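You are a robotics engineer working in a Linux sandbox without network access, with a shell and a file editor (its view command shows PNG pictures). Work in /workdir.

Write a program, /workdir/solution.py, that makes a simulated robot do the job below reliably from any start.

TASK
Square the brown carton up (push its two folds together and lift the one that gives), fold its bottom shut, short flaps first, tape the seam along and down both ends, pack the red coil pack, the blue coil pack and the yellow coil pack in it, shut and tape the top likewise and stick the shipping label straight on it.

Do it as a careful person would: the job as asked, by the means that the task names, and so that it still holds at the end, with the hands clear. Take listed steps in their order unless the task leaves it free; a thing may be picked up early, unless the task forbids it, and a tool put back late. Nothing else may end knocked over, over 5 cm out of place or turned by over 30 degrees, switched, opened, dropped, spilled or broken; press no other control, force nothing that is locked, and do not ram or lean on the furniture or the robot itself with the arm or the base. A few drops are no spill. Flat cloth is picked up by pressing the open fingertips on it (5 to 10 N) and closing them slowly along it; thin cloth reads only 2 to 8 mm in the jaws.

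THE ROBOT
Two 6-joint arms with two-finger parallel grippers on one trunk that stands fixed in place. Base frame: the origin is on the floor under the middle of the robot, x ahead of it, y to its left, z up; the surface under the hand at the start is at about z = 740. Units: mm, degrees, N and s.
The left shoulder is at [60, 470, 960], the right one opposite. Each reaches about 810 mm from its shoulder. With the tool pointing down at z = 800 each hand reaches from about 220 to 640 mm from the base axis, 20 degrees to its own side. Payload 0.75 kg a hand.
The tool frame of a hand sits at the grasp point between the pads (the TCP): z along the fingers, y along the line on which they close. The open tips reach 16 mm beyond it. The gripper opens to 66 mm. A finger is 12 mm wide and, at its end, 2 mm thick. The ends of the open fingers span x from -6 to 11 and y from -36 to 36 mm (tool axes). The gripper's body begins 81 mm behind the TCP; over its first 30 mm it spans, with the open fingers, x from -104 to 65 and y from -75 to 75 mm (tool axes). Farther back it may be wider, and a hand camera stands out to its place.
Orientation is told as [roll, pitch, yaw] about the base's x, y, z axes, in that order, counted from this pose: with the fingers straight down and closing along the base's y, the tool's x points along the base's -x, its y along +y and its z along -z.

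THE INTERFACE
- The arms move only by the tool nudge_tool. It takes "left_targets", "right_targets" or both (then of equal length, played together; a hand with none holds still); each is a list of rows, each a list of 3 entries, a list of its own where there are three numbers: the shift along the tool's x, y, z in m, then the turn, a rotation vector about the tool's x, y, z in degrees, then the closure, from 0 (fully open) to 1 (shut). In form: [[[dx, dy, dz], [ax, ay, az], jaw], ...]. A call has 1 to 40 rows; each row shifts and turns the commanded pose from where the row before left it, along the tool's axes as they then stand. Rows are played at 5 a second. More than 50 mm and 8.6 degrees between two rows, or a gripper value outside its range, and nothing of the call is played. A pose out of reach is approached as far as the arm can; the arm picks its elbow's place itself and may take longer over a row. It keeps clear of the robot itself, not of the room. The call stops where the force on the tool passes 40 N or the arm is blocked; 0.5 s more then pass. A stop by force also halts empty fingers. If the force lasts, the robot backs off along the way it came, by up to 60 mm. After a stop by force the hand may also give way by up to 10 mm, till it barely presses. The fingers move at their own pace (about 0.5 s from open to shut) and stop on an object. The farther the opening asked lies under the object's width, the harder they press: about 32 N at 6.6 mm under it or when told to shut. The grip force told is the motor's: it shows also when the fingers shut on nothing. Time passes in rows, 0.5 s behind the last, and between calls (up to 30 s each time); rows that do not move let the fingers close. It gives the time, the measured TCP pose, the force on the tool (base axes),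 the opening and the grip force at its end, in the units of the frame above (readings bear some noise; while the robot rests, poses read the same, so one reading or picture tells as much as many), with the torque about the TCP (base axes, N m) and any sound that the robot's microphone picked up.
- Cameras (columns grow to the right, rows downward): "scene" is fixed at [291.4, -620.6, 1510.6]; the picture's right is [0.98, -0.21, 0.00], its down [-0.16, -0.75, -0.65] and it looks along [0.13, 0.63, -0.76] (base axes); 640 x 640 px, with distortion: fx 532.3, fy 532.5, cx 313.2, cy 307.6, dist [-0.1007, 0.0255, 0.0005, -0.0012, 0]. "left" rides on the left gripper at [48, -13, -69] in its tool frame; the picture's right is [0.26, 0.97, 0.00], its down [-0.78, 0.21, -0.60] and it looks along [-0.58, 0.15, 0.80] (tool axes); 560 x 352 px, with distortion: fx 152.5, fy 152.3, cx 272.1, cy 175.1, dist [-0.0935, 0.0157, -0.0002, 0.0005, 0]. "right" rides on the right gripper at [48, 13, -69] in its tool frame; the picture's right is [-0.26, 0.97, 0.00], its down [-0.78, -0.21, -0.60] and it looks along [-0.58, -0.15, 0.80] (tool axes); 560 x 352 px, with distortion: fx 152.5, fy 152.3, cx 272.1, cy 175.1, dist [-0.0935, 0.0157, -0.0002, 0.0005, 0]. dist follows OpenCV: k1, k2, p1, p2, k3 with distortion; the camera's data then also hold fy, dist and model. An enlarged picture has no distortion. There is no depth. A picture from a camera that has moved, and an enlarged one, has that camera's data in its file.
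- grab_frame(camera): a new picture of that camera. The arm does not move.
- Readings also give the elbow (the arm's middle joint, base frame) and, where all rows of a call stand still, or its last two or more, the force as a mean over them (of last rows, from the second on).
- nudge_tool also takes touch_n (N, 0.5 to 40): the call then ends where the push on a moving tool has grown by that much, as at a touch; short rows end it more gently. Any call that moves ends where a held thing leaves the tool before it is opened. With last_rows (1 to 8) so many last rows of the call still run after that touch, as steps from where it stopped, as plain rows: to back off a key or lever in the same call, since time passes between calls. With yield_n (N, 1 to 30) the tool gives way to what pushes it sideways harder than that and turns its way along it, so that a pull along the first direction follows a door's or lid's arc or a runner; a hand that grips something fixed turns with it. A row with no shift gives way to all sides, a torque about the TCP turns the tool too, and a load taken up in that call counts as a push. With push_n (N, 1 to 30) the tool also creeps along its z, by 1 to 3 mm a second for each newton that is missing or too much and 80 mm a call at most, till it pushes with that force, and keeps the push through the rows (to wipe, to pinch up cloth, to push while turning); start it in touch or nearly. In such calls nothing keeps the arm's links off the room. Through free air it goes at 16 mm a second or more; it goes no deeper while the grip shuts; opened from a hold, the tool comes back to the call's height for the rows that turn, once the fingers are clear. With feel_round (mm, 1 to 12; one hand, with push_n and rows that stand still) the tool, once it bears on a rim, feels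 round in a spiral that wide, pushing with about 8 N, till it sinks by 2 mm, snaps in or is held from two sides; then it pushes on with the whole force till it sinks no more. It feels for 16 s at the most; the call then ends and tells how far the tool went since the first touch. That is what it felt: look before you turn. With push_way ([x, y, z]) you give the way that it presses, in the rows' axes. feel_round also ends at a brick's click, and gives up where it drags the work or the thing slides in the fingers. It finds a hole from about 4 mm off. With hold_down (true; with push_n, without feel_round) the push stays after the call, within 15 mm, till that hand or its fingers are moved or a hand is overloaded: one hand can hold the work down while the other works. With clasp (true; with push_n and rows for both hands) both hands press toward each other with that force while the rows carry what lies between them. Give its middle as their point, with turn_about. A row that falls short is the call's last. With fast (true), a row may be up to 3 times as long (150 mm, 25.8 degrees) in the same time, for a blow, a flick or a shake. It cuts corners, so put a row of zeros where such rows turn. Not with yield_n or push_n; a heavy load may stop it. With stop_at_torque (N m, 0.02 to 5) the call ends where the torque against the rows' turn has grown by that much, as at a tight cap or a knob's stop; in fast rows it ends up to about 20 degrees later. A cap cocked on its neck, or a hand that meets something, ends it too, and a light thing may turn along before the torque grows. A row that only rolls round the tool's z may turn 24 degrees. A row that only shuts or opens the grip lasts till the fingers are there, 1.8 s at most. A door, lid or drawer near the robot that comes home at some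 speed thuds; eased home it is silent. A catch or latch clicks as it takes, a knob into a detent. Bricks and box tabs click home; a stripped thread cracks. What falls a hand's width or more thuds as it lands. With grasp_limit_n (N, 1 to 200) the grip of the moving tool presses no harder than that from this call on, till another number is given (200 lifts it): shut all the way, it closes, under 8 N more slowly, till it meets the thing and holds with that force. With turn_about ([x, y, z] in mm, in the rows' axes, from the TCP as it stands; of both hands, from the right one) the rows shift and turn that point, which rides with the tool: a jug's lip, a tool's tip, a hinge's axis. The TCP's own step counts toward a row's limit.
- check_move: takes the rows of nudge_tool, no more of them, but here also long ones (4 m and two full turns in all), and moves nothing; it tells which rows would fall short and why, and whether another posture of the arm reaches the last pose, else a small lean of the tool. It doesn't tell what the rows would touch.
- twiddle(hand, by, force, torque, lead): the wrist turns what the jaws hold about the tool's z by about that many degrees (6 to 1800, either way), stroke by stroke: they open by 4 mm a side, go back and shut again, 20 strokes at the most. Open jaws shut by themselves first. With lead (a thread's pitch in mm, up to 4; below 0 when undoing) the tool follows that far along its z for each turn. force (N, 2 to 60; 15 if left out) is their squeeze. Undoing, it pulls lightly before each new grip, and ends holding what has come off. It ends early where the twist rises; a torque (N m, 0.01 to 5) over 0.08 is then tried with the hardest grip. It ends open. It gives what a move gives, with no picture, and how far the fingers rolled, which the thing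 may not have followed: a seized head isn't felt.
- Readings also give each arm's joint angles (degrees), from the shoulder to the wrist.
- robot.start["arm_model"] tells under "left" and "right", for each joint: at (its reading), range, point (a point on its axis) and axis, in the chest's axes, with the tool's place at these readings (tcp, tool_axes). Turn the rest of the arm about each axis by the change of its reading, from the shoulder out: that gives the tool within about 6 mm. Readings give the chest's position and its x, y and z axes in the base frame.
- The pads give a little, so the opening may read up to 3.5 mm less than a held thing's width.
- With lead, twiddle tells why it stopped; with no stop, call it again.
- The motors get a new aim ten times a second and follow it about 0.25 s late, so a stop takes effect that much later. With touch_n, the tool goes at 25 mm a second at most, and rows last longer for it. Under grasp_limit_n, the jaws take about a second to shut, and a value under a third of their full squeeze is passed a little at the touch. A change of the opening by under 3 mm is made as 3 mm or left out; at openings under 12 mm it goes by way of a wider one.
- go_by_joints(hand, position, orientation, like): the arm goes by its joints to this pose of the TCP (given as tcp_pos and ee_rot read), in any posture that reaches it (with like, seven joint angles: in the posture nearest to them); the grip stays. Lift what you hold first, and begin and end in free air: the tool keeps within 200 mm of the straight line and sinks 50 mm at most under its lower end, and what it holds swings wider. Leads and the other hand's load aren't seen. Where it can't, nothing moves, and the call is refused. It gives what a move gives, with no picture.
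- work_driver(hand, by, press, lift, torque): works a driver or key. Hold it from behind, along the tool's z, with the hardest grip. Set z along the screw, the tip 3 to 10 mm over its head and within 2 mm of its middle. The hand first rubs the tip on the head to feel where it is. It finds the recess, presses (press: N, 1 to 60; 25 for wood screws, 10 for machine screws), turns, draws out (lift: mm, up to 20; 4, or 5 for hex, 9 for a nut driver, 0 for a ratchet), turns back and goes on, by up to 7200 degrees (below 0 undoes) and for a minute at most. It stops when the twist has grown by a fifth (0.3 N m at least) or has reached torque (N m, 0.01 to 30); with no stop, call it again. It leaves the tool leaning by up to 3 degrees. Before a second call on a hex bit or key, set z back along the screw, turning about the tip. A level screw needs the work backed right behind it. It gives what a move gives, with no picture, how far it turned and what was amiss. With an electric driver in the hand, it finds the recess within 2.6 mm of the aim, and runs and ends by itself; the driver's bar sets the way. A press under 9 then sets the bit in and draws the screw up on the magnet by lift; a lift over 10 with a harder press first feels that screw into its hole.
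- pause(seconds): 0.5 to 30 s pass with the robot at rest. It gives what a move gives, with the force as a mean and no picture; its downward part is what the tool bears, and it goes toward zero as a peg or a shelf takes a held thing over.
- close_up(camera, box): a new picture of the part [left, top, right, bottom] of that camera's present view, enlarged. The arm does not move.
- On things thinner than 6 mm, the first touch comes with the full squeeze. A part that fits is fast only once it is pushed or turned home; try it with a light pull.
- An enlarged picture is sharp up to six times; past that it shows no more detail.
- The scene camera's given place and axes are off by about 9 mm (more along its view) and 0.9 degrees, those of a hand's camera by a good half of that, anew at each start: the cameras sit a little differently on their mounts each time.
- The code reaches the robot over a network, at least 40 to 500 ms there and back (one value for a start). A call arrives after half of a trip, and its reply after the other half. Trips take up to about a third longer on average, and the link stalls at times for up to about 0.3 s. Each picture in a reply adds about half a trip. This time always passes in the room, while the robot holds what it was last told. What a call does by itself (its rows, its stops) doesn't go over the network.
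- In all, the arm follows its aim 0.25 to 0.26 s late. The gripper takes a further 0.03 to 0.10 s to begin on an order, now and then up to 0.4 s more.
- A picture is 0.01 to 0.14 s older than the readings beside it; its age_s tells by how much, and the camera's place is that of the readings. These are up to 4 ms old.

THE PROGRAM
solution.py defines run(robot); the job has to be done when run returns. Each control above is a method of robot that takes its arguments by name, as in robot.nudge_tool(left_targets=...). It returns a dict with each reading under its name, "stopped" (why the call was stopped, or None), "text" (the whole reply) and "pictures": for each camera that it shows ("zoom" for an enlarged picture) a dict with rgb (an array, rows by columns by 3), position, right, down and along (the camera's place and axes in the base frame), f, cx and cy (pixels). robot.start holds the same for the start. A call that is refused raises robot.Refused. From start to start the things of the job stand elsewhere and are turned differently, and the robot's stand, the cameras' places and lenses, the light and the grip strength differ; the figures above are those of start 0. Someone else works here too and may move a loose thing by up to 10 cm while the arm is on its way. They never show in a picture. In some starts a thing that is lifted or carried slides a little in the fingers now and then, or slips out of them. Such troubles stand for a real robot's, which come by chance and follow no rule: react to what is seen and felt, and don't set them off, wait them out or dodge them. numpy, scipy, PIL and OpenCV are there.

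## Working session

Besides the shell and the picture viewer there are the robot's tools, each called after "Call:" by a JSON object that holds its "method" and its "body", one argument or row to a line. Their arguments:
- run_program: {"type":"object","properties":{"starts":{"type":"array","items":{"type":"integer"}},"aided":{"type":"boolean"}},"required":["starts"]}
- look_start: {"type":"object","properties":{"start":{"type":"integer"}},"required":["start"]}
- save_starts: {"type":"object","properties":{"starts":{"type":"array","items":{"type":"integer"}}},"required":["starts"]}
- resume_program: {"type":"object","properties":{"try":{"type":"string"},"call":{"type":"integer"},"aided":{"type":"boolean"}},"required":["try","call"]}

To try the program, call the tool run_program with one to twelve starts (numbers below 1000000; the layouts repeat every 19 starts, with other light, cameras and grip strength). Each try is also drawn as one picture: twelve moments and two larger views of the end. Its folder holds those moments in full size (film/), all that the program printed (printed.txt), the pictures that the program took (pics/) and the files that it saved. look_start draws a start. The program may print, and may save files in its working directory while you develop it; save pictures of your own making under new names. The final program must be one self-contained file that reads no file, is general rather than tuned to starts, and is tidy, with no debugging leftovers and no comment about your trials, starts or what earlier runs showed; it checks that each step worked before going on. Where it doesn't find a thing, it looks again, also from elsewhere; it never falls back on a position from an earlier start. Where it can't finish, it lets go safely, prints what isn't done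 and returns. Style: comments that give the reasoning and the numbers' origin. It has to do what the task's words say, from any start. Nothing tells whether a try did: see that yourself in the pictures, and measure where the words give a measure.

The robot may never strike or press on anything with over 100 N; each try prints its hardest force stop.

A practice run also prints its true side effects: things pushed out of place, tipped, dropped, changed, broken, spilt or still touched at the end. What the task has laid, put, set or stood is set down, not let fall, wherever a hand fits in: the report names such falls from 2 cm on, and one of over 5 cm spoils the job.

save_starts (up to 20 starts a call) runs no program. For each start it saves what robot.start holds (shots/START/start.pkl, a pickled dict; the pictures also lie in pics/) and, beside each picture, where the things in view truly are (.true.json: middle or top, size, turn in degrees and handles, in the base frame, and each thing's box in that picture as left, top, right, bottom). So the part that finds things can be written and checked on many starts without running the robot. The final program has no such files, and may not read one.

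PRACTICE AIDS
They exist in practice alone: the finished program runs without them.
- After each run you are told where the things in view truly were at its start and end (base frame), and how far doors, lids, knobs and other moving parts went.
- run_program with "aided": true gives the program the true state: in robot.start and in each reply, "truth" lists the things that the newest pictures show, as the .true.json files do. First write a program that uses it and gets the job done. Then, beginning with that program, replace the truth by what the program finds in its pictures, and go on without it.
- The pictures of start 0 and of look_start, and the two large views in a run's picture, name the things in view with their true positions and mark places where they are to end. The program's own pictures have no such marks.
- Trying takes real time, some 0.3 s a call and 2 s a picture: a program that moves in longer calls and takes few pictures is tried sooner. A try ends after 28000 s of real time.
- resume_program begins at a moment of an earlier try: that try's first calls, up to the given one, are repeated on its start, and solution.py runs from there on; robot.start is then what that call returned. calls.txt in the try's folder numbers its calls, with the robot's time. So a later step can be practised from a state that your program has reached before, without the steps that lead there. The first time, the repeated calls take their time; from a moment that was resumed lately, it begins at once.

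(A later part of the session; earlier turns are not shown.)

```bash
cd /workdir; cat parts/70_poses.py
```

```text
# ---------------------------------------------------------------- the hands' poses for each step

TIP_EDGE = vec(-6, 0, 16)


def edge_pose(point, way, lean, opening=OPEN, down=-Z):
    """A leaning hand with the leading edge of its fingertips at `point`."""
    R = leaning(way, lean, down)
    return Pose(point - R @ TIP_EDGE, R, opening)


def both(pose_of, *states):
    """Paths of both hands through pose_of(hand, *state)."""
    return {hand: [pose_of(hand, *state) for state in states] for hand in HANDS}


OVERBENT = 136                                 # the walls spring back by 46 degrees, and do not bend farther than this


def pushing_run(hand, point, way, length):
    """Shut fingers that come down beside a point of the flat carton's rim and push it along `way`. They lean
    away from the shoulder as far as reach demands; past 15 degrees they would ride up on what is ahead of them."""
    out = at_height(point - SHOULDER[hand], 0)
    lean = min(np.interp(np.linalg.norm(out), [430, 700], [0, 40]), 15 if unit(out) @ way > 0.3 else 40)
    R = leaning(unit(out), lean)
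    tip = at_height(point, TABLE + 8.5 * sin(lean)) - way * (2 + 8.5 * abs(R[:, 0] @ way))
    return {hand: [tip_pose(tip + way * far + Z * up, R, 0) for far, up in ((-12, 60), (-12, 0), (length + 4, 0), (length - 10, 0), (length - 10, 60))]}


def fold_stop(carton, gap=0, up=0, lean=16):
    """The left fingertips on the table against the carton's left fold. The push has to run through the
    hinges, 4 mm above the table: at a lean of 16 degrees the 17 mm wide tips touch at that height."""
    fold = at_height(carton.point(-LENGTH / 2 - WIDTH / 2 * cos(carton.wall) - gap, 0, 0), TABLE + 17 * sin(lean) + up)
    return edge_pose(fold, carton.along, lean)


def fold_lifter(carton, wall, gap=0, up=0):
    """The right fingertips at the right fold, which gives: it swings up about the lower wall's right
    hinge. The fingers right themselves as it rises, so that their edge stays in the groove between the boards."""
    hinge = at_height(carton.point(LENGTH / 2 - WIDTH / 2 * cos(carton.wall), 0, 0), TABLE + BOARD)
    fold = hinge + (carton.along * cos(wall) + Z * sin(wall)) * (WIDTH + gap) + Z * up
    return edge_pose(fold, -carton.along, np.interp(wall, [20, 70, 85, 140], [33, 8, 0, -25]))


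def squaring_runs(carton):
    walls = np.linspace(carton.wall, OVERBENT, 8)
    return [{'left': [fold_stop(carton, 12, 60), fold_stop(carton), fold_stop(carton, lean=30)],
             'right': [fold_lifter(carton, carton.wall, 12, 60), *(fold_lifter(carton, wall) for wall in walls)]}]


def opened(carton, wall=90):
    """The lying carton with its end walls at another angle and its lower wall where it was."""
    centre = carton.point(WIDTH / 2 * (cos(wall) - cos(carton.wall)), 0, 0)
    return replace(carton, x=centre[0], y=centre[1], wall=wall)


# A quarter turn of the carton about its length, clasped between the ends of the fingers, which alone
# grip well. `hold` and `camera` are (across, up) from its middle before the turn; they are chosen so that
# the hands stay high and their rails and cameras clear of the table before and after.
Tumble = namedtuple('Tumble', 'hold camera turn')
BOTTOM_UP, BACK_DOWN, TOP_UP = Tumble((-5, 42), (0, -1), -90), Tumble((40, 10), (-1, 0), 90), Tumble((36, 38), (-1, 0), 90)


def clasp(hand, tumble, centre, yaw, part=0, gap=0):
    R = about(2, yaw) @ about(0, tumble.turn * part)
    camera = R @ vec(0, *tumble.camera)
    point = centre + R @ vec(SIDE[hand] * (END + gap), *tumble.hold) - camera * 8.5
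    return edge_pose(point, -SIDE[hand] * R[:, 0], 83, 56, camera)


def clasp_runs(carton, tumble, part):
    """Coming to the carton before the turn (part 0), or leaving it after (part 1)."""
    return both(clasp, *((tumble, carton.centre + Z * up, carton.yaw, part, gap) for up, gap in ((65, 22), (0, 14), (0, 0))),
                (tumble, at_height(carton.centre, 915), carton.yaw, 0.5))


def tumbling_run(before, tumble, after):
    coming, leaving = clasp_runs(before, tumble, 0), clasp_runs(after, tumble, 1)
    return {hand: coming[hand] + leaving[hand][::-1] for hand in HANDS}


def squeeze(hand, carton, gap=0, up=0):
    """Open fingers on an end wall, to slide and turn the standing carton. The right hand leans outward as
    far as the flaps' height demands; the left one has farther to reach, and leans more for that."""
    point = carton.point(SIDE[hand] * (END + gap), 0, 15 + up)
    if hand == 'left':
        lean = np.interp(np.linalg.norm((point - SHOULDER[hand])[:2]), [650, 720], [38, 55])
    else:
        lean = np.interp(min(carton.flaps), [0, 30, 90], [35, 20, 12])
    return edge_pose(point, -SIDE[hand] * carton.along, lean)


def squeeze_runs(carton):
    return both(squeeze, (carton, 22, 70), (carton, 14), (carton,))


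def sleeve_clasp(hand, carton, gap=0, up=0):
    """The fingers' ends side by side on an end wall of the standing carton, so that they set that wall's direction."""
    outward = SIDE[hand] * heading(carton.yaw + carton.wall - 90)
    return edge_pose(carton.point(SIDE[hand] * LENGTH / 2, 0, 20 + up) + outward * (BOARD + gap), -outward, 83, OPEN)


def short_flap(hand, carton, angle, gap=0):
    """Two fingertips, so that the walls do not shear, on a short flap bent by `angle`. At a lean of 44
    degrees the rails pass beyond the long flaps' ends, and the two hands' brackets clear each other."""
    out = SIDE[hand] * carton.along
    way, face = Z * cos(angle) - out * sin(angle), out * cos(angle) + Z * sin(angle)
    tip = (carton.point(SIDE[hand] * (END - BOARD / 2), 0, SHORT_HINGE) + way * np.interp(angle, [0, 50, 90, 120], [62, 60, 45, 36])
           + face * (BOARD / 2 + gap + 8.5 * abs(cos(angle + 44))))
    return tip_pose(tip, leaning(-out, 44), 46)


def wedge(carton, up, opening=OPEN):
    """The right hand upright over the gap between the short flaps; opened, it holds both of them down."""
    return Pose(carton.point(0, -5, LONG_HINGE + 16 + up), tool_frame(-Z, -carton.across), opening)


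def long_flap(hand, carton, angle, back=0, opening=0):
    """A hand pinching the corner of a long flap on its own side: the left the far flap, the right the near one."""
    side = SIDE[hand]
    way = Z * cos(angle) + side * carton.across * sin(angle)
    R = leaning(-side * carton.along, 55, -way)
    return Pose(carton.point(side * 100, -side * (WIDTH + BOARD) / 2, LONG_HINGE) + way * 63 - R[:, 2] * back, R, opening)


# At CREASED degrees the finger under a long flap all but touches the end wall. Held there, the flaps
# spring back to about 45, and leave the short ones at about 85.
CREASED, LOOSE = 77, (85, 85, 45, 45)


def folding_runs(carton):
    return [both(short_flap, (carton, 0, 45), (carton, 60), (carton, 120)), {'right': [wedge(carton, 90), wedge(carton, -18)]},
            both(long_flap, (carton, 0, 60, 50), (carton, 0), (carton, 40), (carton, CREASED))]


def sleeve_runs(carton):
    return [*folding_runs(carton), both(sleeve_clasp, (carton, 22, 50), (carton,))]


def flap_holder(carton, up):
    """The open left fingers on both long flaps, at the end that the tape reaches last."""
    return tip_pose(carton.point(-60, -2, TOP + 8.5 + up), leaning(heading(carton.yaw - 8), 50), OPEN)


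def carton_holder(carton, up):
    """The shut left fingers on the far flap, beside the tape's way."""
    return edge_pose(carton.point(-40, 55, TOP + 2.5 + up), heading(carton.yaw - 52), 58, 0)


def gun_pick(gun, up=0, opening=None):
    """The upright hand over the lying gun's handle, its camera toward the nose."""
    return Pose(gun.centre + gun.axes @ (GUN_HOLD + Z * (12 + up)), tool_frame(-Z, gun.axes[:, 0]), opening)


def gun_raised(gun, angle, up=0, tilt=0):
    """The hand that has raised the gun by `angle` about its nose's lower edge, and then by `up`; it may tilt nose up."""
    tip = gun.centre + gun.axes @ (GUN_HOLD + GUN_NOSE - about(1, angle) @ GUN_NOSE + Z * (up - 4))
    return tip_pose(tip, gun_pick(gun).R @ about(1, tilt))


def roller_at(carton, held, way, up, lean):
    """The hand that has the roller's axle `way` mm along the seam from the carton's middle, toward its
    left end, and `up` above its top. The gun points down at lean 0; below 0 its handle leads."""
    nose = -Z * cos(lean) - carton.along * sin(lean)
    R = columns(nose, np.cross(-carton.across, nose), -carton.across) @ held.R.T
    return Pose(carton.point(-way, 0, TOP + up) - R @ (held.p + held.R @ ROLLER), R)


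ON_WALL, ON_TOP = END + ROLLER_RADIUS, ROLLER_RADIUS + 2
STEEP = -60                                    # the lean at which the roller, not the blade, meets the far end
TAIL = -43                                     # the roller goes this far down the ends, for tails as on the card


def taping_runs(carton):
    held = gun_in_hand(GUN_SWING)
    roller = ((-ON_WALL - 22, TAIL + 10, 3), (-ON_WALL, TAIL, 3), (-ON_WALL, ON_TOP, -3), (-50, ON_TOP, -18), (85, ON_TOP, -40),
              (ON_WALL, ON_TOP, STEEP), (ON_WALL, TAIL, STEEP), (ON_WALL + 35, TAIL, -36))
    return [{'left': [flap_holder(carton, 85), flap_holder(carton, 0)], 'right': [roller_at(carton, held, *r) for r in roller]},
            {'left': [carton_holder(carton, 40), carton_holder(carton, 0)]}]


def gun_cargo(held):
    return cargo_balls(GUN.body.placed(held.p, held.R))


def pack_grip(centre, axes, up=0, opening=None, hold=PACK_HOLD):
    along, height, lean = hold
    return tip_pose(centre + axes @ vec(along, 0, height) + Z * up, axes @ leaning(X, lean), opening)


def pack_slot(carton, slot):
    """Centre and axes of a pack as it touches the carton's floor in slot -1, 0 or 1. In the outer slots
    it is rolled by 23 degrees, which keeps the hand's rail off the short flap."""
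    axes = about(2, carton.yaw + 90) @ about(0, -23 * slot) @ about(1, 5)
    rest = np.abs(axes[2]) @ PACK_SIZE / 2
    return carton.point(65 * slot, 10, BOARD / 2 - SHORT_HINGE + rest), axes


SLOTS = dict(zip(COLOURS, (0, 1, -1)))


def picking_run(hand, pack, hold=PACK_HOLD):
    return {hand: [pack_grip(pack.centre, pack.axes, up, OPEN, hold) for up in (70, 25, 0)]}


def packing_runs(carton):
    return [{'right': [pack_grip(*pack_slot(carton, slot), up, OPEN) for up in (170, 60, 0)]} for slot in SLOTS.values()]


def label_grip(label, along, up, pitch, opening):
    """Fingers above and below a label, their tips `along` it from its middle."""
    way = label.axes[:, 0]
    return tip_pose(label.centre + way * along + Z * up, tool_frame(way * cos(pitch) - Z * sin(pitch), leftward(way)), opening)


def peeling_run(label):
    """Up to the label's overhanging end, and with it up and back."""
    return [label_grip(label, along, up, 25, opening)
            for along, up, opening in ((-95, 25, 30), (-70, 0, 30), (-42, -2, 30), (-47, 15, 0), (-55, 40, 0), (-70, 75, 0), (-90, 130, 0))]


def label_place(carton):
    """The card shows the label in the middle of one long flap, its length along the seam."""
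    x, y, z = carton.point(0, -LABEL_WIDTH / 2 + 1, TOP)
    return Thing(LABEL_SHEET, LABEL_SHEET, z, x, y, carton.yaw + 180)


def label_wiper(label, along, up, opening):
    way = label.axes[:, 0]
    return edge_pose(label.centre + way * along + Z * up, way, 30, opening)


def labelling_runs(carton):
    label = label_place(carton)
    return [{'right': [label_grip(label, along, up, 40, 0) for along, up in ((-3, 130), (-41, 4), (-90, 7))]},
            {'right': [label_wiper(label, 45, 40, 54), label_wiper(label, -48, 0, 54)]}]


def cargo_balls(shape, spacing=40):
    points = shape.samples(spacing)
    return np.c_[points, np.full(len(points), spacing * 0.45)]


def swept_by(run, cargo=()):
    """Balls that cover the hands, and what they carry, in all the poses of a run."""
    return np.vstack([np.c_[pose.p + balls[:, :3] @ pose.R.T, balls[:, 3]] for hand, poses in run.items() for pose in poses
                      for balls in (hand_balls(hand, poses[-1].opening or 20), *(b for h, b in cargo if h == hand))])


# ------------------------------------------------------------------- where the carton should stand

FACING = range(-100, -79, 5)                   # the carton's yaws with a long wall toward the robot
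ENOUGH = 22                                    # degrees or mm to spare, beyond which more is no better
HERE, NO_BALLS = np.zeros((1, 3)), np.zeros((0, 4))


def room_for(room, runs, places, cargo=(), but=('carton',)):
    """What is to spare, in degrees of the joints and mm from other things, when the runs
    ({hand: poses}) are shifted by each of the places."""
    spare = np.full(len(places), float(ENOUGH))
    for run in runs:
        for hand, poses in run.items():
            p, R = stacked(poses)
            spare = np.minimum(spare, room_along(hand, places[:, None] + p, R)[1].max(0))
    hopeful = spare > -15
    for run in runs:
        balls = swept_by(run, cargo)
        apart = room.above_table(places[hopeful, None] + balls[:, :3], but) - balls[:, 3]
        spare[hopeful] = np.minimum(spare[hopeful], apart.min(1) + 5 - room.caution)
    return spare


def room_for_carton(room, carton, places, avoid=NO_BALLS):
    """Likewise for the carton itself: clear of other things and of the balls to avoid, and on the table but for a corner's tip."""
    shape = carton.shape()
    corners = [carton.point(s * END, n * (TOP if carton.lying else WIDTH / 2 + BOARD), 0) for s in (-1, 1) for n in (-1, 1)]
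    inside = -on_grid(room.from_table, places[:, None] + corners).max(1)
    apart = np.minimum(room.above_table(places[:, None] + shape.samples(45), ('carton',)).min(1) - 15,
                       (shape.distance(avoid[:, :3] - places[:, None]) - avoid[:, 3]).min(1, initial=ENOUGH))
    return np.minimum(apart - room.caution, 14 + np.where(inside > 0, 0.6, 0.3) * inside)


def stands(room, carton, yaws, runs_for, cargo=()):
    """Places for the carton on a 10 mm grid, as (what is to spare for runs_for(carton), carton).
    A standing carton is later turned on the spot, and then has to clear the robot's platform."""
    places = vec(*itertools.product(range(270, 500, 10), range(-360, 30, 10), [0]))
    found = []
    for yaw in yaws:
        origin = carton.moved(0, 0, yaw)
        spare = room_for_carton(room, origin, places)
        if not carton.lying:
            spare = np.minimum(spare, PLATFORM.distance(places + Z * TABLE) - math.hypot(END, WIDTH / 2 + BOARD))
        usable = spare > -10
        spare = np.minimum(spare[usable], room_for(room, runs_for(origin), places[usable], cargo))
        found += [(s, carton.moved(x, y, yaw)) for s, (x, y, _) in zip(spare, places[usable])]
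    return found


def landings(room, before, tumble, after, runs_for):
    """Stands for the carton after a tumble. The arms cannot change posture on the way, so one has to suit both its ends."""
    def lack(carton):
        return max(12 - min(room_along(hand, *stacked(poses))[1].max() for hand, poses in tumbling_run(before, tumble, carton).items()), 0)

    found = stands(room, after, (-90, -80), lambda carton: [clasp_runs(carton, tumble, 1), *runs_for(carton)])
    return [(spare - 0.7 * lack(carton), carton) for spare, carton in found if spare > -10]


def best_stand(candidates, near, weight=0.03):
    """The roomiest stand; each mm of way from `near` counts as `weight` against it, each degree as twice that."""
    def merit(candidate):
        spare, carton = candidate
        return spare - weight * (math.hypot(carton.x - near.x, carton.y - near.y) + 2 * abs(carton.yaw - near.yaw))

    if not candidates:
        raise Trouble('the table has no room for the carton')
    return max(candidates, key=merit)[1]


def best_push(room, carton, runs_for):
    """The first of the pushes on its rim that best win the flat carton room for runs_for(carton).
    Returns what will be to spare after them all, the first one's run, and the carton after that.

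    Friction is spread over a radius of about 110 mm, so a push that passes the middle at `lever`
    turns the carton by lever / (110^2 + lever^2) radians a mm. A degree counts as 2.5 mm.
    """
    rim = [(carton.point(side * (LENGTH + WIDTH + BOARD) / 2, at, 0), -side * carton.along) for side in (-1, 1) for at in (-95, 0, 95)]
    rim += [(carton.point(at, side * (LONG_HINGE + FLAP), 0), -side * carton.across) for side in (-1, 1) for at in (-150, -80, 0, 80, 150)]
    pushes, effects = [], []
    for point, way in rim:
        spare, hand = max((room_for(room, [pushing_run(hand, point, way, 40)], HERE)[0], hand) for hand in HANDS)
        if spare > 3:
            lever = np.cross(point - carton.centre, way)[2]
            pushes.append((hand, point, way))
            effects.append(vec(*way[:2] * 110 ** 2, math.degrees(lever)) / (110 ** 2 + lever ** 2))
    now, worth = vec(carton.x, carton.y, carton.yaw), vec(1, 1, 2.5)
    places = vec(*itertools.product(range(-120, 121, 10), range(-120, 121, 10), [0]))
    plans = []
    for yaw in (carton.yaw, *FACING) if pushes else ():
        origin = replace(carton, yaw=yaw)
        spares = np.minimum(room_for(room, runs_for(origin), places), room_for_carton(room, origin, places) + 8)
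        for place, spare in zip(places + Z * (yaw - carton.yaw), spares):
            # Some places cannot be reached, as the platform or the feeder bars a side. A tenth of the pushes' length counts as a miss, too.
            lengths, miss = nnls(np.vstack([(effects * worth).T, np.full(len(pushes), 0.1)]), np.r_[place * worth, 0])
            plans.append((spare - 0.6 * miss, spare, lengths))
    _, spare, lengths = max(plans, key=lambda plan: plan[0], default=(0, 0, np.zeros(0)))
    for most, i in itertools.product((70, 30), np.argsort(-lengths)[:3]):
        length = min(lengths[i], most)
        run, after = pushing_run(*pushes[i], length), carton.moved(*now + effects[i] * length)
        if length > 6 and room_for(room, [run], HERE)[0] > -5 and room_for_carton(room, after, HERE)[0] > 3:
            return spare, run, after
    return spare, None, carton


def best_slide(room, carton, yaws, runs_for, cargo, avoid):
    """The best way, by slides along the carton's length and turns on the spot, to a stand at one of the
    yaws where runs_for(carton) has room. Returns what is to spare there, and the stops on the way.

    It is a shortest path through a lattice of places and yaws. A mm counts as 0.03 against the room won,
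    a degree as twice that, and both as far more where there is less than 8 to spare.
    """
    places = vec(carton.x, carton.y, 0) + vec(*itertools.product(range(-120, 121, 10), range(-180, 181, 10), [0]))
    origins = [carton.moved(0, 0, yaw) for yaw in range(-115, -14, 5)]
    gaps, count = places - places[:, None], len(places)
    tolls, slides, spare = [], [], np.full((len(origins), count), -1e3)
    for i, origin in enumerate(origins):
        passing = np.minimum(room_for_carton(room, origin, places), room_for(room, [both(squeeze, (origin,))], places))
        tolls.append(0.03 + 0.005 * np.maximum(8 - passing, 0) ** 2)
        lengths = np.abs(gaps @ origin.along)
        slides.append(sparse.csr_matrix((np.abs(gaps @ origin.across) < 2) * (lengths < 125) * (0.8 + lengths * (tolls[i] + tolls[i][:, None]) / 2)))
        if origin.yaw in yaws:
            spare[i] = np.min([room_for_carton(room, origin, places, avoid), room_for(room, [squeeze_runs(origin)], places) + 8,
                               room_for(room, runs_for(origin), places, cargo)], 0)
    start = np.argmin([abs(origin.yaw - carton.yaw) for origin in origins]) * count + count // 2
    turns = sparse.diags(10 * np.ravel(tolls)[count:], count)
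    costs, before = dijkstra(sparse.block_diag(slides) + turns, directed=False, indices=start, return_predecessors=True)
    path = [np.argmax(spare.ravel() - costs)]
    while path[0] != start:
        path.insert(0, before[path[0]])
    stops = [list(leg)[-1][1] for _, leg in itertools.groupby(itertools.pairwise(path), lambda step: abs(step[1] - step[0]) == count)]
    return spare.flat[path[-1]], [carton.moved(*places[node % count, :2], origins[node // count].yaw) for node in stops or path]


def gun_berth(room, gun, carton):
    """Where to slide the gun so that its handle is out of the hands' way: swung toward the robot
    about the roll. That carries the weight, and the gun is raised about its nose, so both stay well on the table.
    The flat carton can always be pushed along its length, but not always across."""
    hub = GUN_HUB.centres[0]
    feet, margins = vec(hub, ROLLER + X * ROLLER_RADIUS, GUN_HOLD + GUN_NOSE), vec(70, 20, 20)
    others = ('gun', 'carton')
    found = []
    # Past a yaw of -47 degrees, the hand's bracket comes so near the arm's own foot that the robot holds back.
    for turn, x, y in itertools.product(np.linspace(0, min(50, -47 - gun.yaw), 6), range(-60, 61, 15), range(-100, 1, 10)):
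        roll = gun.centre + gun.axes @ hub + vec(x, y, 0)
        berth = gun.moved(*(roll - about(2, gun.yaw + turn) @ hub)[:2], gun.yaw + turn)
        points = berth.bulk().samples(40)
        inside = -on_grid(room.from_table, berth.centre + feet @ berth.axes.T)
        spare = min(room.above_table(points, others).min() - 30, *inside - margins,
                    room_for(room, [{'right': [gun_pick(berth, opening=OPEN)]}], HERE, but=others)[0] - 4)
        if spare > -15:
            squaring = room_for(room.supposing('gun', berth), squaring_runs(carton), np.outer(range(-80, 81, 10), carton.along)).max()
            aside = min(carton.shape().distance(points).min(), 150)
            found.append((min(spare + 10, squaring, 16) + 0.1 * aside - 0.02 * (turn + math.hypot(x, y)), berth))
    return max(found, key=lambda entry: entry[0], default=(0, gun))[1]


def best_grip(room, pack, but):
    """The hand and the hold to take a pack with. Where there is room, it is the right hand and the hold that suits the carton."""
    def merit(grip):
        hand, hold = grip
        return min(room_for(room, [picking_run(hand, pack, hold)], HERE, but=but)[0], 2) - (hand == 'left') - 6 * (hold is not PACK_HOLD)

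    return max(itertools.product(HANDS, (PACK_HOLD, *ODD_HOLDS)), key=merit)


def relay_spot(room):
    """The roomiest place on the table where both hands reach a pack, and what is to spare there."""
    places = vec(*itertools.product(range(260, 480, 10), range(-120, 100, 10), [0]))
    found = []
    for yaw in range(-45, 16, 15):
        pack = replace(PACK, z=TABLE + PACK_SIZE[2] / 2, yaw=yaw)
        points = places[:, None] + pack.bulk().samples(27)
        spare = np.min([room.above_table(points).min(1) - 20, -on_grid(room.from_table, points).max(1) - 10,
                        room_for(room, [picking_run(hand, pack) for hand in HANDS], places, but=())], 0)
        found.append((spare.max(), pack.moved(*places[spare.argmax(), :2], yaw)))
    return max(found, key=lambda entry: entry[0])
```

```bash
cd /workdir; cat parts/60_motion.py parts/50_room.py parts/75_roller.py
```

```text
# ------------------------------------------------------------------------------------ moving

# The joints are springs with friction, so each aim is led by what the joint will lag: its load over its
# stiffness (N m per radian), and its friction (degrees) in the way it last moved. The robot carries
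# only 71 % of its own weight by itself, and the shoulder's friction grows with its load.
STIFFNESS = vec(200, 80, 155, 46, 107, 22)
FRICTION = vec(0.13, 0.3, 0.45, 0.2, 0.25, 0.2)
FRICTION_BY_LOAD = vec(0, 0.12, 0, 0, 0, 0)
UNCARRIED = 0.29
ROW_SHIFT, ROW_TURN, ROWS = 48, 8.4, 40        # just under what a row and a call of nudge_tool may hold
CLEAR_FIELD = 10                               # a hand camera sees freely to 20 degrees either side of this angle to the tool's z
NO_FORCE = (np.zeros(3), FINGERTIP)


class Stopped(Trouble):
    """The robot ended a move early."""


class Arm:
    """One arm's aim. Postures are those of a flawless arm, poses true ones; `joints` and `read` are readings.

    `holds` names what it carries, `load` is that thing's (weight, centre in tool axes) and `cargo` its
    balls. `push` is the (force, point in tool axes) with which the arm is to press on the work.
    """

    def __init__(self, hand, reply):
        self.hand = hand
        self.errors = np.zeros(12)
        self.aim = np.delete(reply[f'{hand}_joint angles'], 2)
        self.lead = np.zeros(6)
        self.opening = OPEN
        self.push, self.pushing = NO_FORCE, np.zeros(3)
        self.command = None
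        self.unload()
        self.take(reply)

    def unload(self):
        self.holds, self.load, self.cargo = None, (0, FINGERTIP), np.zeros((0, 4))

    def take(self, reply):
        R = Rotation.from_euler('xyz', reply[f'{self.hand}_ee_rot'], degrees=True).as_matrix() @ FINGERS_DOWN
        self.read = Pose(vec(*reply[f'{self.hand}_tcp_pos']), R)
        self.width, self.force = reply[f'{self.hand}_gripper_width'], np.linalg.norm(reply[f'{self.hand}_ft_force'])
        self.joints = nearest_posture(self.hand, *self.read[:2], np.delete(reply[f'{self.hand}_joint angles'], 2))

    @property
    def goal(self):
        return Pose(*forward(self.hand, self.aim)[:2], self.opening)

    @property
    def pose(self):
        return true_pose(self.hand, self.joints, self.errors)

    @property
    def tip(self):
        pose = self.pose
        return pose.p + pose.R @ FINGERTIP

    @property
    def offset(self):
        """How far the fingertips are from their goal: what they touch is not quite where it was thought."""
        goal = self.goal
        return self.tip - goal.p - goal.R @ FINGERTIP

    def aim_where_it_is(self):
        self.aim, self.lead = nearest_posture(self.hand, *self.pose[:2], self.joints), np.zeros(6)
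        self.push, self.pushing = NO_FORCE, np.zeros(3)

    def balls(self, opening=None):
        return np.vstack([hand_balls(self.hand, self.width if opening is None else opening), self.cargo])

    def aim_at(self, posture):
        """Take a new aim; returns the pose to tell the robot so that the arm gets there."""
        self.lead = np.clip(self.lead + (posture - self.aim) / 0.25, -1, 1)
        self.aim = posture
        chain = forward(self.hand, posture)
        own = own_weight_torques(self.hand, chain)
        extra = (joint_torques(self.hand, chain, chain.p + chain.R @ self.load[1], Z * self.load[0])
                 + joint_torques(self.hand, chain, chain.p + chain.R @ self.push[1], self.pushing))
        lag = self.lead * (FRICTION + FRICTION_BY_LOAD * np.abs(own + extra)) + np.degrees((UNCARRIED * own + extra) / STIFFNESS)
        return Pose(*forward(self.hand, joints_for(self.hand, posture, self.errors) + lag)[:2], self.opening)


class Body:
    """The robot: its two arms, its cameras and its ears."""

    def __init__(self, robot):
        self.robot = robot
        pictures = robot.start['pictures']
        self.arms = {hand: Arm(hand, robot.start) for hand in HANDS}
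        self.left, self.right = self.arms.values()
        self.errors = np.zeros(len(ERROR_SPREAD))
        self.casts = {camera: colour_cast(picture['rgb']) for camera, picture in pictures.items()}
        self.mounts = {}
        for hand, arm in self.arms.items():
            camera = camera_pose(pictures[hand])
            self.mounts[hand] = Pose(arm.read.R.T @ (camera.p - arm.read.p), arm.read.R.T @ camera.R)
        self.room = Room(pictures['scene']['position'])
        self.heard = []
        self.rows_a_call = ROWS

    def adopt(self, errors):
        self.errors = errors
        for hand, arm in self.arms.items():
            arm.errors = errors[ARM_ERRORS[hand]]
            arm.aim_where_it_is()

    def view(self, camera, picture):
        mount, joints = camera_pose(picture), None
        if camera in HANDS:
            pose, mount = mount, self.mounts[camera]
            R = pose.R @ mount.R.T
            joints = nearest_posture(camera, pose.p - R @ mount.p, R, self.arms[camera].joints)
        return View(camera, picture, mount, joints, self.casts[camera]).place(self.errors)

    def look(self, camera):
        return self.view(camera, self.robot.grab_frame(camera=camera)['pictures'][camera])

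    def call(self, control, moving=(), **arguments):
        try:
            reply = getattr(self.robot, control)(**arguments)
        except self.robot.Refused as refusal:
            reply = {'stopped': f'refused: {refusal}'}
        else:
            for arm in self.arms.values():
                arm.take(reply)
            self.heard += [sound.strip() for line in reply['text'].splitlines() if line.startswith('heard:')
                           for sound in line[6:].split(',')]
        if reply['stopped'] or 'out of reach' in reply['text']:
            for arm in moving:
                # The robot now holds the arm where it is, so its command is known but for the joints' friction.
                arm.aim_where_it_is()
                arm.command = arm.aim_at(arm.aim)
            raise Stopped(reply['stopped'] or 'a pose was out of reach')

    def pause(self, seconds):
        self.call('pause', seconds=seconds)

    def swing(self, arm, posture):
        """Go by the joints. This alone passes a straight wrist, and it makes the commanded pose known."""
        told = arm.aim_at(posture)
        self.call('go_by_joints', [arm], hand=arm.hand, position=told.p.tolist(),
                  orientation=Rotation.from_matrix(told.R @ FINGERS_DOWN).as_euler('xyz', degrees=True).tolist(),
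                  like=np.insert(joints_for(arm.hand, posture, arm.errors), 2, 0).tolist())
        arm.command = told

    def play(self, tracks):
        """Take the arms through equally long lists of (posture, opening), a row or more for each."""
        for arm in tracks:
            if arm.command is None:
                self.swing(arm, arm.aim)
        rows = {arm: [] for arm in tracks}
        count = len(next(iter(tracks.values())))
        for i, entries in enumerate(zip(*tracks.values())):
            told = {}
            for arm, (posture, arm.opening) in zip(tracks, entries):
                # A change of push is spread over the first five rows.
                arm.pushing = arm.pushing + (arm.push[0] - arm.pushing) / max(min(count, 5) - i, 1)
                told[arm] = arm.aim_at(posture)
            parts = max(rows_between(arm.command, pose, ROW_SHIFT, ROW_TURN) for arm, pose in told.items())
            for arm, pose in told.items():
                steps = [between(arm.command, pose, t) for t in np.linspace(0, 1, parts + 1)]
                rows[arm] += [[(a.R.T @ (b.p - a.p) / 1000).tolist(), turn_of(a.R.T @ b.R).tolist(), 1 - arm.opening / OPEN]
                              for a, b in zip(steps, steps[1:])]
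                arm.command = pose
        for first in range(0, len(rows[arm]), self.rows_a_call):
            self.call('nudge_tool', tracks, **{f'{arm.hand}_targets': rows[arm][first:first + self.rows_a_call] for arm in tracks})

    def move(self, paths, step=25, turn=5.5, settle=0):
        """Straight moves of one or both hands through lists of poses, by `step` mm and `turn` degrees a row."""
        arms = [self.arms[hand] for hand in paths]
        tracks = {arm: [(arm.aim, arm.opening)] for arm in arms}
        previous = [arm.goal for arm in arms]
        for poses in zip(*paths.values()):
            parts = max(rows_between(a, b, step, turn) for a, b in zip(previous, poses))
            for track, arm, a, b in zip(tracks.values(), arms, previous, poses):
                opening = track[-1][1] if b.opening is None else float(b.opening)
                for t in np.linspace(0, 1, parts + 1)[1:]:
                    posture = nearest_posture(arm.hand, *between(a, b, t)[:2], track[-1][0])
                    if np.abs(posture - track[-1][0]).max() > 70 or posture[2] < ELBOW_OFFSET + 8 \
                            or (np.clip(posture, *JOINT_RANGE) != posture).any():
                        raise Trouble(f'the {arm.hand} arm cannot follow its path')
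                    track.append((posture, opening))
            previous = poses
        self.play({arm: track[1:] + track[-1:] * settle for arm, track in tracks.items()})

    def go(self, hand, *poses, **pace):
        self.move({hand: poses}, **pace)

    def shift(self, hand, by, **pace):
        self.go(hand, shifted(self.arms[hand].goal, by), **pace)

    def grip(self, hand, opening):
        """Open or shut the fingers; with their delay they need four rows. Returns the width they reach."""
        self.go(hand, self.arms[hand].goal._replace(opening=opening), settle=3)
        return self.arms[hand].width

    def feel_down(self, poses):
        """Lower hands through their poses, 2 mm at a time, till something stops them. Returns how far from the poses that was."""
        found = {}
        for up in range(3, -12, -2):
            heights = {hand: self.arms[hand].tip[2] for hand in poses if hand not in found}
            self.move({hand: [shifted(poses[hand], Z * up)] for hand in heights}, settle=1)
            for hand, height in heights.items():
                arm = self.arms[hand]
                if height - arm.tip[2] < 0.7 and arm.offset[2] > 1.8:
                    found[hand] = Z * (up + arm.offset[2])
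            if len(found) == len(poses):
                return found
        raise Trouble('the fingers do not find the table')

    def press_together(self, yaw, force, lift=0):
        """Have the hands press toward each other along a carton at this yaw, and upward, from their next move on."""
        for hand, arm in self.arms.items():
            arm.push = (-SIDE[hand] * heading(yaw) * force + Z * lift, FINGERTIP)

    def relax(self):
        """Have both hands stop pressing with their next move."""
        self.left.push = self.right.push = NO_FORCE

    def distance_for(self, hand, but=()):
        """Distance from the room and from the other arm, as a function of points."""
        other = self.arms[OTHER[hand]]
        centres, radii = arm_balls(other.hand, other.aim, other.balls())

        def distance(points):
            apart = np.sqrt(np.maximum((points ** 2).sum(-1)[..., None] - 2 * points @ centres.T + (centres ** 2).sum(1), 0))
            return np.minimum(self.room.distance(points, but), (apart - radii).min(-1))
        return distance

    def travel(self, hand, posture, opening=None):
        """A free move, round whatever is in the way; what is carried tilts by some 25 degrees at most.
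        The fingers take their opening on the way."""
        arm = self.arms[hand]
        opening = arm.opening if opening is None else float(opening)
        route = find_route(hand, arm.aim, posture, arm.balls(max(opening, arm.width)), self.distance_for(hand),
                           0.45 if arm.holds else 2)
        track = []
        for a, b in zip(route, route[1:]):
            postures = np.linspace(a, b, int(np.abs((b - a) * vec(1.3, 1.3, 1.3, 1, 1, 1)).sum() / 11) + 2)
            if a[4] * b[4] < 0:
                enter, leave = np.clip((np.sign(a[4]) * vec(20, -20) - a[4]) / (b[4] - a[4]), 0, 1)
                track += [(q, opening) for q in np.linspace(a, a + (b - a) * enter, int(len(postures) * enter) + 2)]
                self.play({arm: track})
                self.swing(arm, a + (b - a) * leave)
                track, postures = [], np.linspace(arm.aim, b, int(len(postures) * (1 - leave)) + 2)
            track += [(q, opening) for q in postures[1:]]
        self.play({arm: track + track[-1:]})

    def back_off(self, hand):
        """Let go of a flap or a handle, and draw the hand out of the work. What it carries is lifted straight up."""
        arm = self.arms[hand]
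        for again in range(3):
            points, radii = arm_balls(hand, arm.aim, arm.balls())
            if (self.distance_for(hand)(points) - radii).min() > CLEARANCE:
                break
            if not arm.holds and not again:
                self.grip(hand, min(arm.width + 24, OPEN))
                self.shift(hand, Z * 10 - arm.goal.R[:, 2] * 45, step=10)
            self.shift(hand, Z * (45 if again else 70), step=15)
        arm.command = None

    def approach(self, hand, poses):
        """Travel to the first of the poses, in the posture that suits all of them."""
        arm = self.arms[hand]
        postures, room = room_along(hand, *stacked(poses), arm.errors[:6])
        best = np.argmax(np.minimum(room, 15) + np.minimum(room, 8) - np.abs(postures[:, 0] - arm.aim).sum(1) / 60)
        if room[best] < -20:
            raise Trouble(f'the {hand} arm does not reach the work')
        self.travel(hand, postures[best, 0], poses[0].opening)

    def viewpoints(self, hand, target, distance, slants):
        """Postures, clear of everything, from which the hand's camera sees the target past the fingers;
        `slants` are degrees from straight down. Also the cameras' bearings."""
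        grid = vec(*itertools.product(range(0, 360, 20), slants, range(0, 360, 30)))
        R = about(2, grid[:, 0]) @ about(1, grid[:, 1]) @ about(2, grid[:, 2]) @ FINGERS_DOWN
        camera = target - R[..., 2] * distance
        R = R @ about(1, CLEAR_FIELD)
        postures = inverse(hand, camera - R @ self.mounts[hand].p, R).reshape(-1, 6)
        bearings = np.tile(grid[:, 0], 2)
        usable = (room_in_joints(postures) > 8) & (np.abs(postures[:, 4]) > 25)
        postures, bearings = postures[usable], bearings[usable]
        points, radii = arm_balls(hand, postures, self.arms[hand].balls(OPEN))
        clear = (self.distance_for(hand)(points) - radii).min(1) > CLEARANCE + 5
        return postures[clear], bearings[clear]

    def look_at(self, hand, shape, distance, slants, side=None, past=Boxes()):
        """A picture of the shape from a handy viewpoint that shows most of it `past` another, if may be from the bearing `side`."""
        points = shape.samples(60)
        for slants in (slants, range(0, 70, 11)):
            postures, bearings = self.viewpoints(hand, points.mean(0), distance, slants)
            if len(postures):
                break
        else:
            raise Trouble(f'the {hand} camera has no place to look from')
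        tool = forward(hand, postures)
        rays = unit(points - (tool.p + tool.R @ self.mounts[hand].p)[:, None])
        seen = rays @ tool.R
        shown = np.abs(np.degrees(np.arctan2(-seen[..., 0], seen[..., 2])) - CLEAR_FIELD) < 20
        shown &= past.miss(np.tile(points, (len(rays), 1)), rays.reshape(-1, 3)).reshape(shown.shape) > 30
        effort = np.abs(postures - self.arms[hand].aim).sum(1) / 10 - 100 * shown.mean(1)
        if side is not None:
            effort += np.abs(wrapped(bearings - side))
        self.travel(hand, postures[effort.argmin()])
        return self.look(hand)


def rows_between(a, b, step, turn):
    return max(1, math.ceil(max(np.linalg.norm(b.p - a.p) / step, np.linalg.norm(turn_of(a.R.T @ b.R)) / turn) - 1e-6))


def stacked(poses):
    return np.array([pose.p for pose in poses]), np.array([pose.R for pose in poses])


# ----------------------------------------------------------------------------- keeping clear

CELL = 10
GRID = np.stack(np.meshgrid(np.arange(120, 1000, CELL), np.arange(-1000, 800, CELL), [TABLE], indexing='ij'), -1)[:, :, 0]
CLUTTER_TOP = TABLE + 160                      # heaps of cloth stand up to 145 high
CLEARANCE = 25                                 # kept on free moves: several times the arm's lag and sag


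def on_grid(values, points):
    cells = np.moveaxis((points[..., :2] - GRID[0, 0, :2]) / CELL, -1, 0)
    return ndimage.map_coordinates(values, cells, order=1, mode='nearest')


def signed_distance(region):
    """Distance from a region of the grid, below 0 within it."""
    if not region.any():
        return np.full(region.shape, 1e3)
    outside, inside = ndimage.distance_transform_edt(~region), ndimage.distance_transform_edt(region)
    return np.where(region, 0.5 - inside, outside - 0.5) * CELL


class Room:
    """What the arms must not meet: the table, the robot, the things of the job by name, and clutter,
    which is whatever else hides the table. Until the table is mapped, all of it counts as cluttered."""

    def __init__(self, scene_camera):
        self.fixed = PLATFORM + block(*scene_camera, (160, 160, 160))
        for shoulder in SHOULDER.values():
            self.fixed += block(*shoulder - Z * 60, (190, 190, 240))
        self.things = {}
        self.caution = 0                       # mm of clearance that plans allow over the usual
        self.from_clutter = np.full(GRID.shape[:2], -1e3)
        self.from_table = np.full(GRID.shape[:2], -1e3)

    def supposing(self, name, thing):
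        """The room as it would be with a thing elsewhere."""
        room = copy.copy(self)
        room.things = {**self.things, name: thing.bulk()}
        return room

    def map_table(self, views):
        green = np.any([view.read(ndimage.binary_erosion(view.mask('table')), GRID) for view in views], 0)
        green = ndimage.binary_opening(green)
        table = cv2.fillConvexPoly(np.zeros(green.shape, np.uint8), cv2.convexHull(cv2.findNonZero(np.uint8(green))), 1) > 0
        # Known things hide a little more than they stand on, and slivers along the edge are no clutter.
        known = sum(self.things.values(), Boxes()).distance(GRID) < 35
        self.from_clutter = signed_distance(ndimage.binary_opening(table & ~green & ~known, iterations=2))
        self.from_table = signed_distance(table)

    def on_bare_table(self, origin, rays):
        """Which lines of sight end well inside the table's edge and pass the other things by. The floor,
        the tape roll and a pack's shaded side all have nearly the carton's colour."""
        ends = origin + rays * (TABLE - origin[2]) / np.minimum(rays[:, 2:], -1e-3)
        others = sum((shape for name, shape in self.things.items() if name != 'carton'), Boxes())
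        return (on_grid(self.from_table, ends) < -15) & (others.miss(origin, rays) > 10)

    def above_table(self, points, but=()):
        """Distance of points from all that stands on or by the table, but the named things."""
        shapes = sum((shape for name, shape in self.things.items() if name not in but), self.fixed)
        aside, above = on_grid(self.from_clutter, points), points[..., 2] - CLUTTER_TOP
        clutter = np.hypot(np.maximum(aside, 0), np.maximum(above, 0)) + np.minimum(np.maximum(aside, above), 0)
        return np.minimum(shapes.distance(points), clutter)

    def distance(self, points, but=()):
        return np.minimum(self.above_table(points, but), points[..., 2] - TABLE)


def find_route(hand, start, goal, tool_balls, distance, sway=2):
    """Postures that lead from start to goal, joined by straight moves of the joints, clear of
    everything by CLEARANCE; near the two ends only by as much as those allow. The upward direction
    in tool axes strays from those at the ends by `sway`, or by more where there is no such way.

    Shortest paths are tried through a net of postures above and between the ends, and only the
    links on such a path are checked.
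    """
    ends = np.stack([start, goal])
    end_points, radii = arm_balls(hand, ends, tool_balls)
    end_room, end_ups = distance(end_points) - radii, forward(hand, ends).R[:, 2]

    def clear(postures):
        points, ups = arm_balls(hand, postures, tool_balls)[0], forward(hand, postures).R[:, 2]
        allowed = (end_room[:, None] - 3 + 0.15 / scatter ** 2 * np.linalg.norm(points - end_points[:, None], axis=-1)).min(0)
        return ((distance(points) - radii >= np.minimum(allowed, CLEARANCE)).all(1) & (points[..., 2].max(1) < 1420)
                & (np.abs(ups - np.clip(ups, end_ups.min(0), end_ups.max(0))).max(1) < sway * scatter))

    raised = [nearest_posture(hand, p + Z * up - R[:, 2] * back, R, q) for q in ends for p, R in [forward(hand, q)[:2]]
              for up, back in ((0, 0), (50, 0), (110, 0), (180, 0), (20, 50), (80, 60))]
    rng = np.random.default_rng(0)
    for scatter in (1, 1.6, 2.4):
        blends = start + rng.random((200, 1)) * (goal - start)
        nodes = np.vstack([raised, blends + rng.normal(vec(0, -8, -5, 0, 0, 0), vec(10, 12, 12, 15, 15, 15) * scatter, (200, 6))])
        # The robot may refuse to pass a straight wrist while other joints move, so that is done between twin postures.
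        twins = [np.where(np.arange(6) == 4, bend, nodes[:90]) for bend in (-23, 23) if start[4] * goal[4] < 0]
        nodes = np.vstack([nodes, *twins])
        nodes = np.vstack([ends, nodes[clear(nodes) & (room_in_joints(nodes) > 3) & (np.abs(nodes[:, 4]) > 22)]])
        gaps = (nodes[:, None] - nodes) * vec(1, 1, 1, 0.6, 0.6, 0.4)
        costs = np.linalg.norm(gaps, axis=-1) + 8
        costs[(np.outer(nodes[:, 4], nodes[:, 4]) < 0) & (np.abs(np.delete(gaps, 4, -1)).max(-1) > 0.1)] = 0
        checked = set()
        for _ in range(400):
            before = dijkstra(costs, indices=0, return_predecessors=True)[1]
            path = [1]
            while path[-1] > 0:
                path.append(before[path[-1]])
            if path[-1] < 0:
                break
            for a, b in zip(path, path[1:]):
                if (a, b) not in checked and not clear(np.linspace(nodes[a], nodes[b], int(costs[a, b] / 2))).all():
                    costs[a, b] = costs[b, a] = 0
                    break
                checked.add((a, b))
            else:
                return nodes[path[::-1]]
    raise Trouble(f'no clear way for the {hand} arm')


def room_along(hand, p, R, offsets=0):
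    """For runs of poses (along the last axis but the vector's), each of the two postures and the
    degrees it has to spare: from the joints' limits, and from a straight wrist, which cannot be steered.
    The limits hold for the readings, which are off by `offsets`."""
    postures = inverse(hand, p, R)
    room = np.minimum(room_in_joints(postures - offsets), np.abs(postures[..., 4]) - 5).min(-1)
    jumps = np.abs(np.diff(postures, axis=-2)).max((-1, -2), initial=0)
    return postures, np.where(jumps < 130, room, -90)


# ------------------------------------------------------------------------------- laying tape

PLAY = 6                                       # degrees that the gun twists in the jaws when its roller is pushed
TWIST_PER_MM = 4.8                             # ... and by which that pries them open


class Roller:
    """Steers the held gun by its roller. Places are `way` along the seam and `up` from the carton's top.

    Tape sticks only where the roller presses, and is heard to rip off the roll every 19 mm. The force that it
    takes depends on the arm's friction, so on each wall it is raised until a rip is heard. Round the
    corners the roller goes without force; it would jump them and tear the tape.
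    """

    def __init__(self, body, carton, hold, width):
        self.body, self.arm, self.carton, self.hold = body, body.right, carton, hold
        self.axes = columns(-carton.along, carton.across, Z)
        self.width, self.twisting = width, 1
        self.bias = np.zeros(3)

    @property
    def twist(self):
        return self.twisting * np.clip((self.arm.width - self.width) * TWIST_PER_MM, 0, PLAY)

    def held(self, twist):
        return gun_in_hand(*self.hold, twist)

    def axle(self, twist):
        held = self.held(twist)
        return held.p + held.R @ ROLLER

    def pose(self, way, up, lean, twist=0):
        return shifted(roller_at(self.carton, self.held(twist), way, up, lean), self.axes @ self.bias)

    def go(self, way, up, lean, push=(0, 0), twist=0, trim=0, **pace):
        """Move, pushing (onward, down). Along the axes in `trim`, what the roller lacks is added to later moves.
        Returns what was heard."""
        before = len(self.body.heard)
        self.arm.push = (self.axes @ vec(push[0], 0, -push[1]), self.axle(0))
        self.body.go('right', self.pose(way, up, lean, twist), step=4, **pace)
        tool = self.arm.pose
        self.lack = (self.carton.point(-way, 0, TOP + up) - tool.p - tool.R @ self.axle(self.twist)) @ self.axes
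        self.bias += 0.7 * self.lack * trim
        return self.body.heard[before:]

    def press(self, way, up, lean, forces, twist=None):
        """Raise the push on a wall till a rip is heard. Returns the force."""
        for force in forces:
            if 'rip' in self.go(way, up, lean, (force, 0), twist or self.twist, Y + Z, settle=3):
                break
        return force

    def climb(self):
        """Start the tape on the right end, and bring the roller up onto the top."""
        for gap in (18, 6):
            self.go(-ON_WALL - gap, TAIL, 3, trim=Y + Z)
        force = self.press(-ON_WALL, TAIL, 3, range(3, 12, 2), PLAY)
        for up in (-29, -10):
            force = self.press(-ON_WALL, up, 3, (min(force + 1, 10), min(force + 3, 11)), PLAY) - 1
        self.go(-ON_WALL - 2, -8, 0, settle=3)
        self.go(-ON_WALL + 2, ON_TOP, -3, trim=Y)
        self.go(-END + 8, ON_TOP + 3, -8, trim=X + Y)
        self.go(-END + 13, ON_TOP, -8, (0, 2), settle=1)
        self.go(-END + 18, ON_TOP, -9, (1, 6), 2, settle=2)

    def finish(self):
        """Roll on to the left end and down it, the handle leading ever more, then raise the handle till the blade cuts."""
        for way, lean in ((25, -30), (70, -38), (82, -40)):
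            self.go(way, ON_TOP, lean, (2, 7), PLAY, X + Y)
        # The top's last rip comes 19 mm before its end, and tells better than the readings how far the roller is.
        for way in range(88, 113, 4):
            if 'rip' in self.go(way, ON_TOP, -42, (2, 7), PLAY, Y) and way > 88:
                break
        self.go(way + 3, ON_TOP, -42, (2, 7), PLAY, Y)
        self.go(END - 14, ON_TOP + 2, -55)
        self.twisting = -1
        self.go(ON_WALL - 2, ON_TOP, STEEP)
        self.go(ON_WALL + 6, -6, STEEP, trim=X + Y + Z)
        force = self.press(ON_WALL, -6, STEEP, range(0, -19, -3))
        for up in (-28, TAIL):
            self.go(ON_WALL, up, STEEP, (force - 2, 0), -PLAY, Y)
        for lean in range(-48, -17, 6):
            if 'snap' in self.go(ON_WALL, TAIL, lean, (force, 0), -PLAY, turn=2, settle=1):
                break
        self.go(ON_WALL + 37, TAIL + 10, -40)
```

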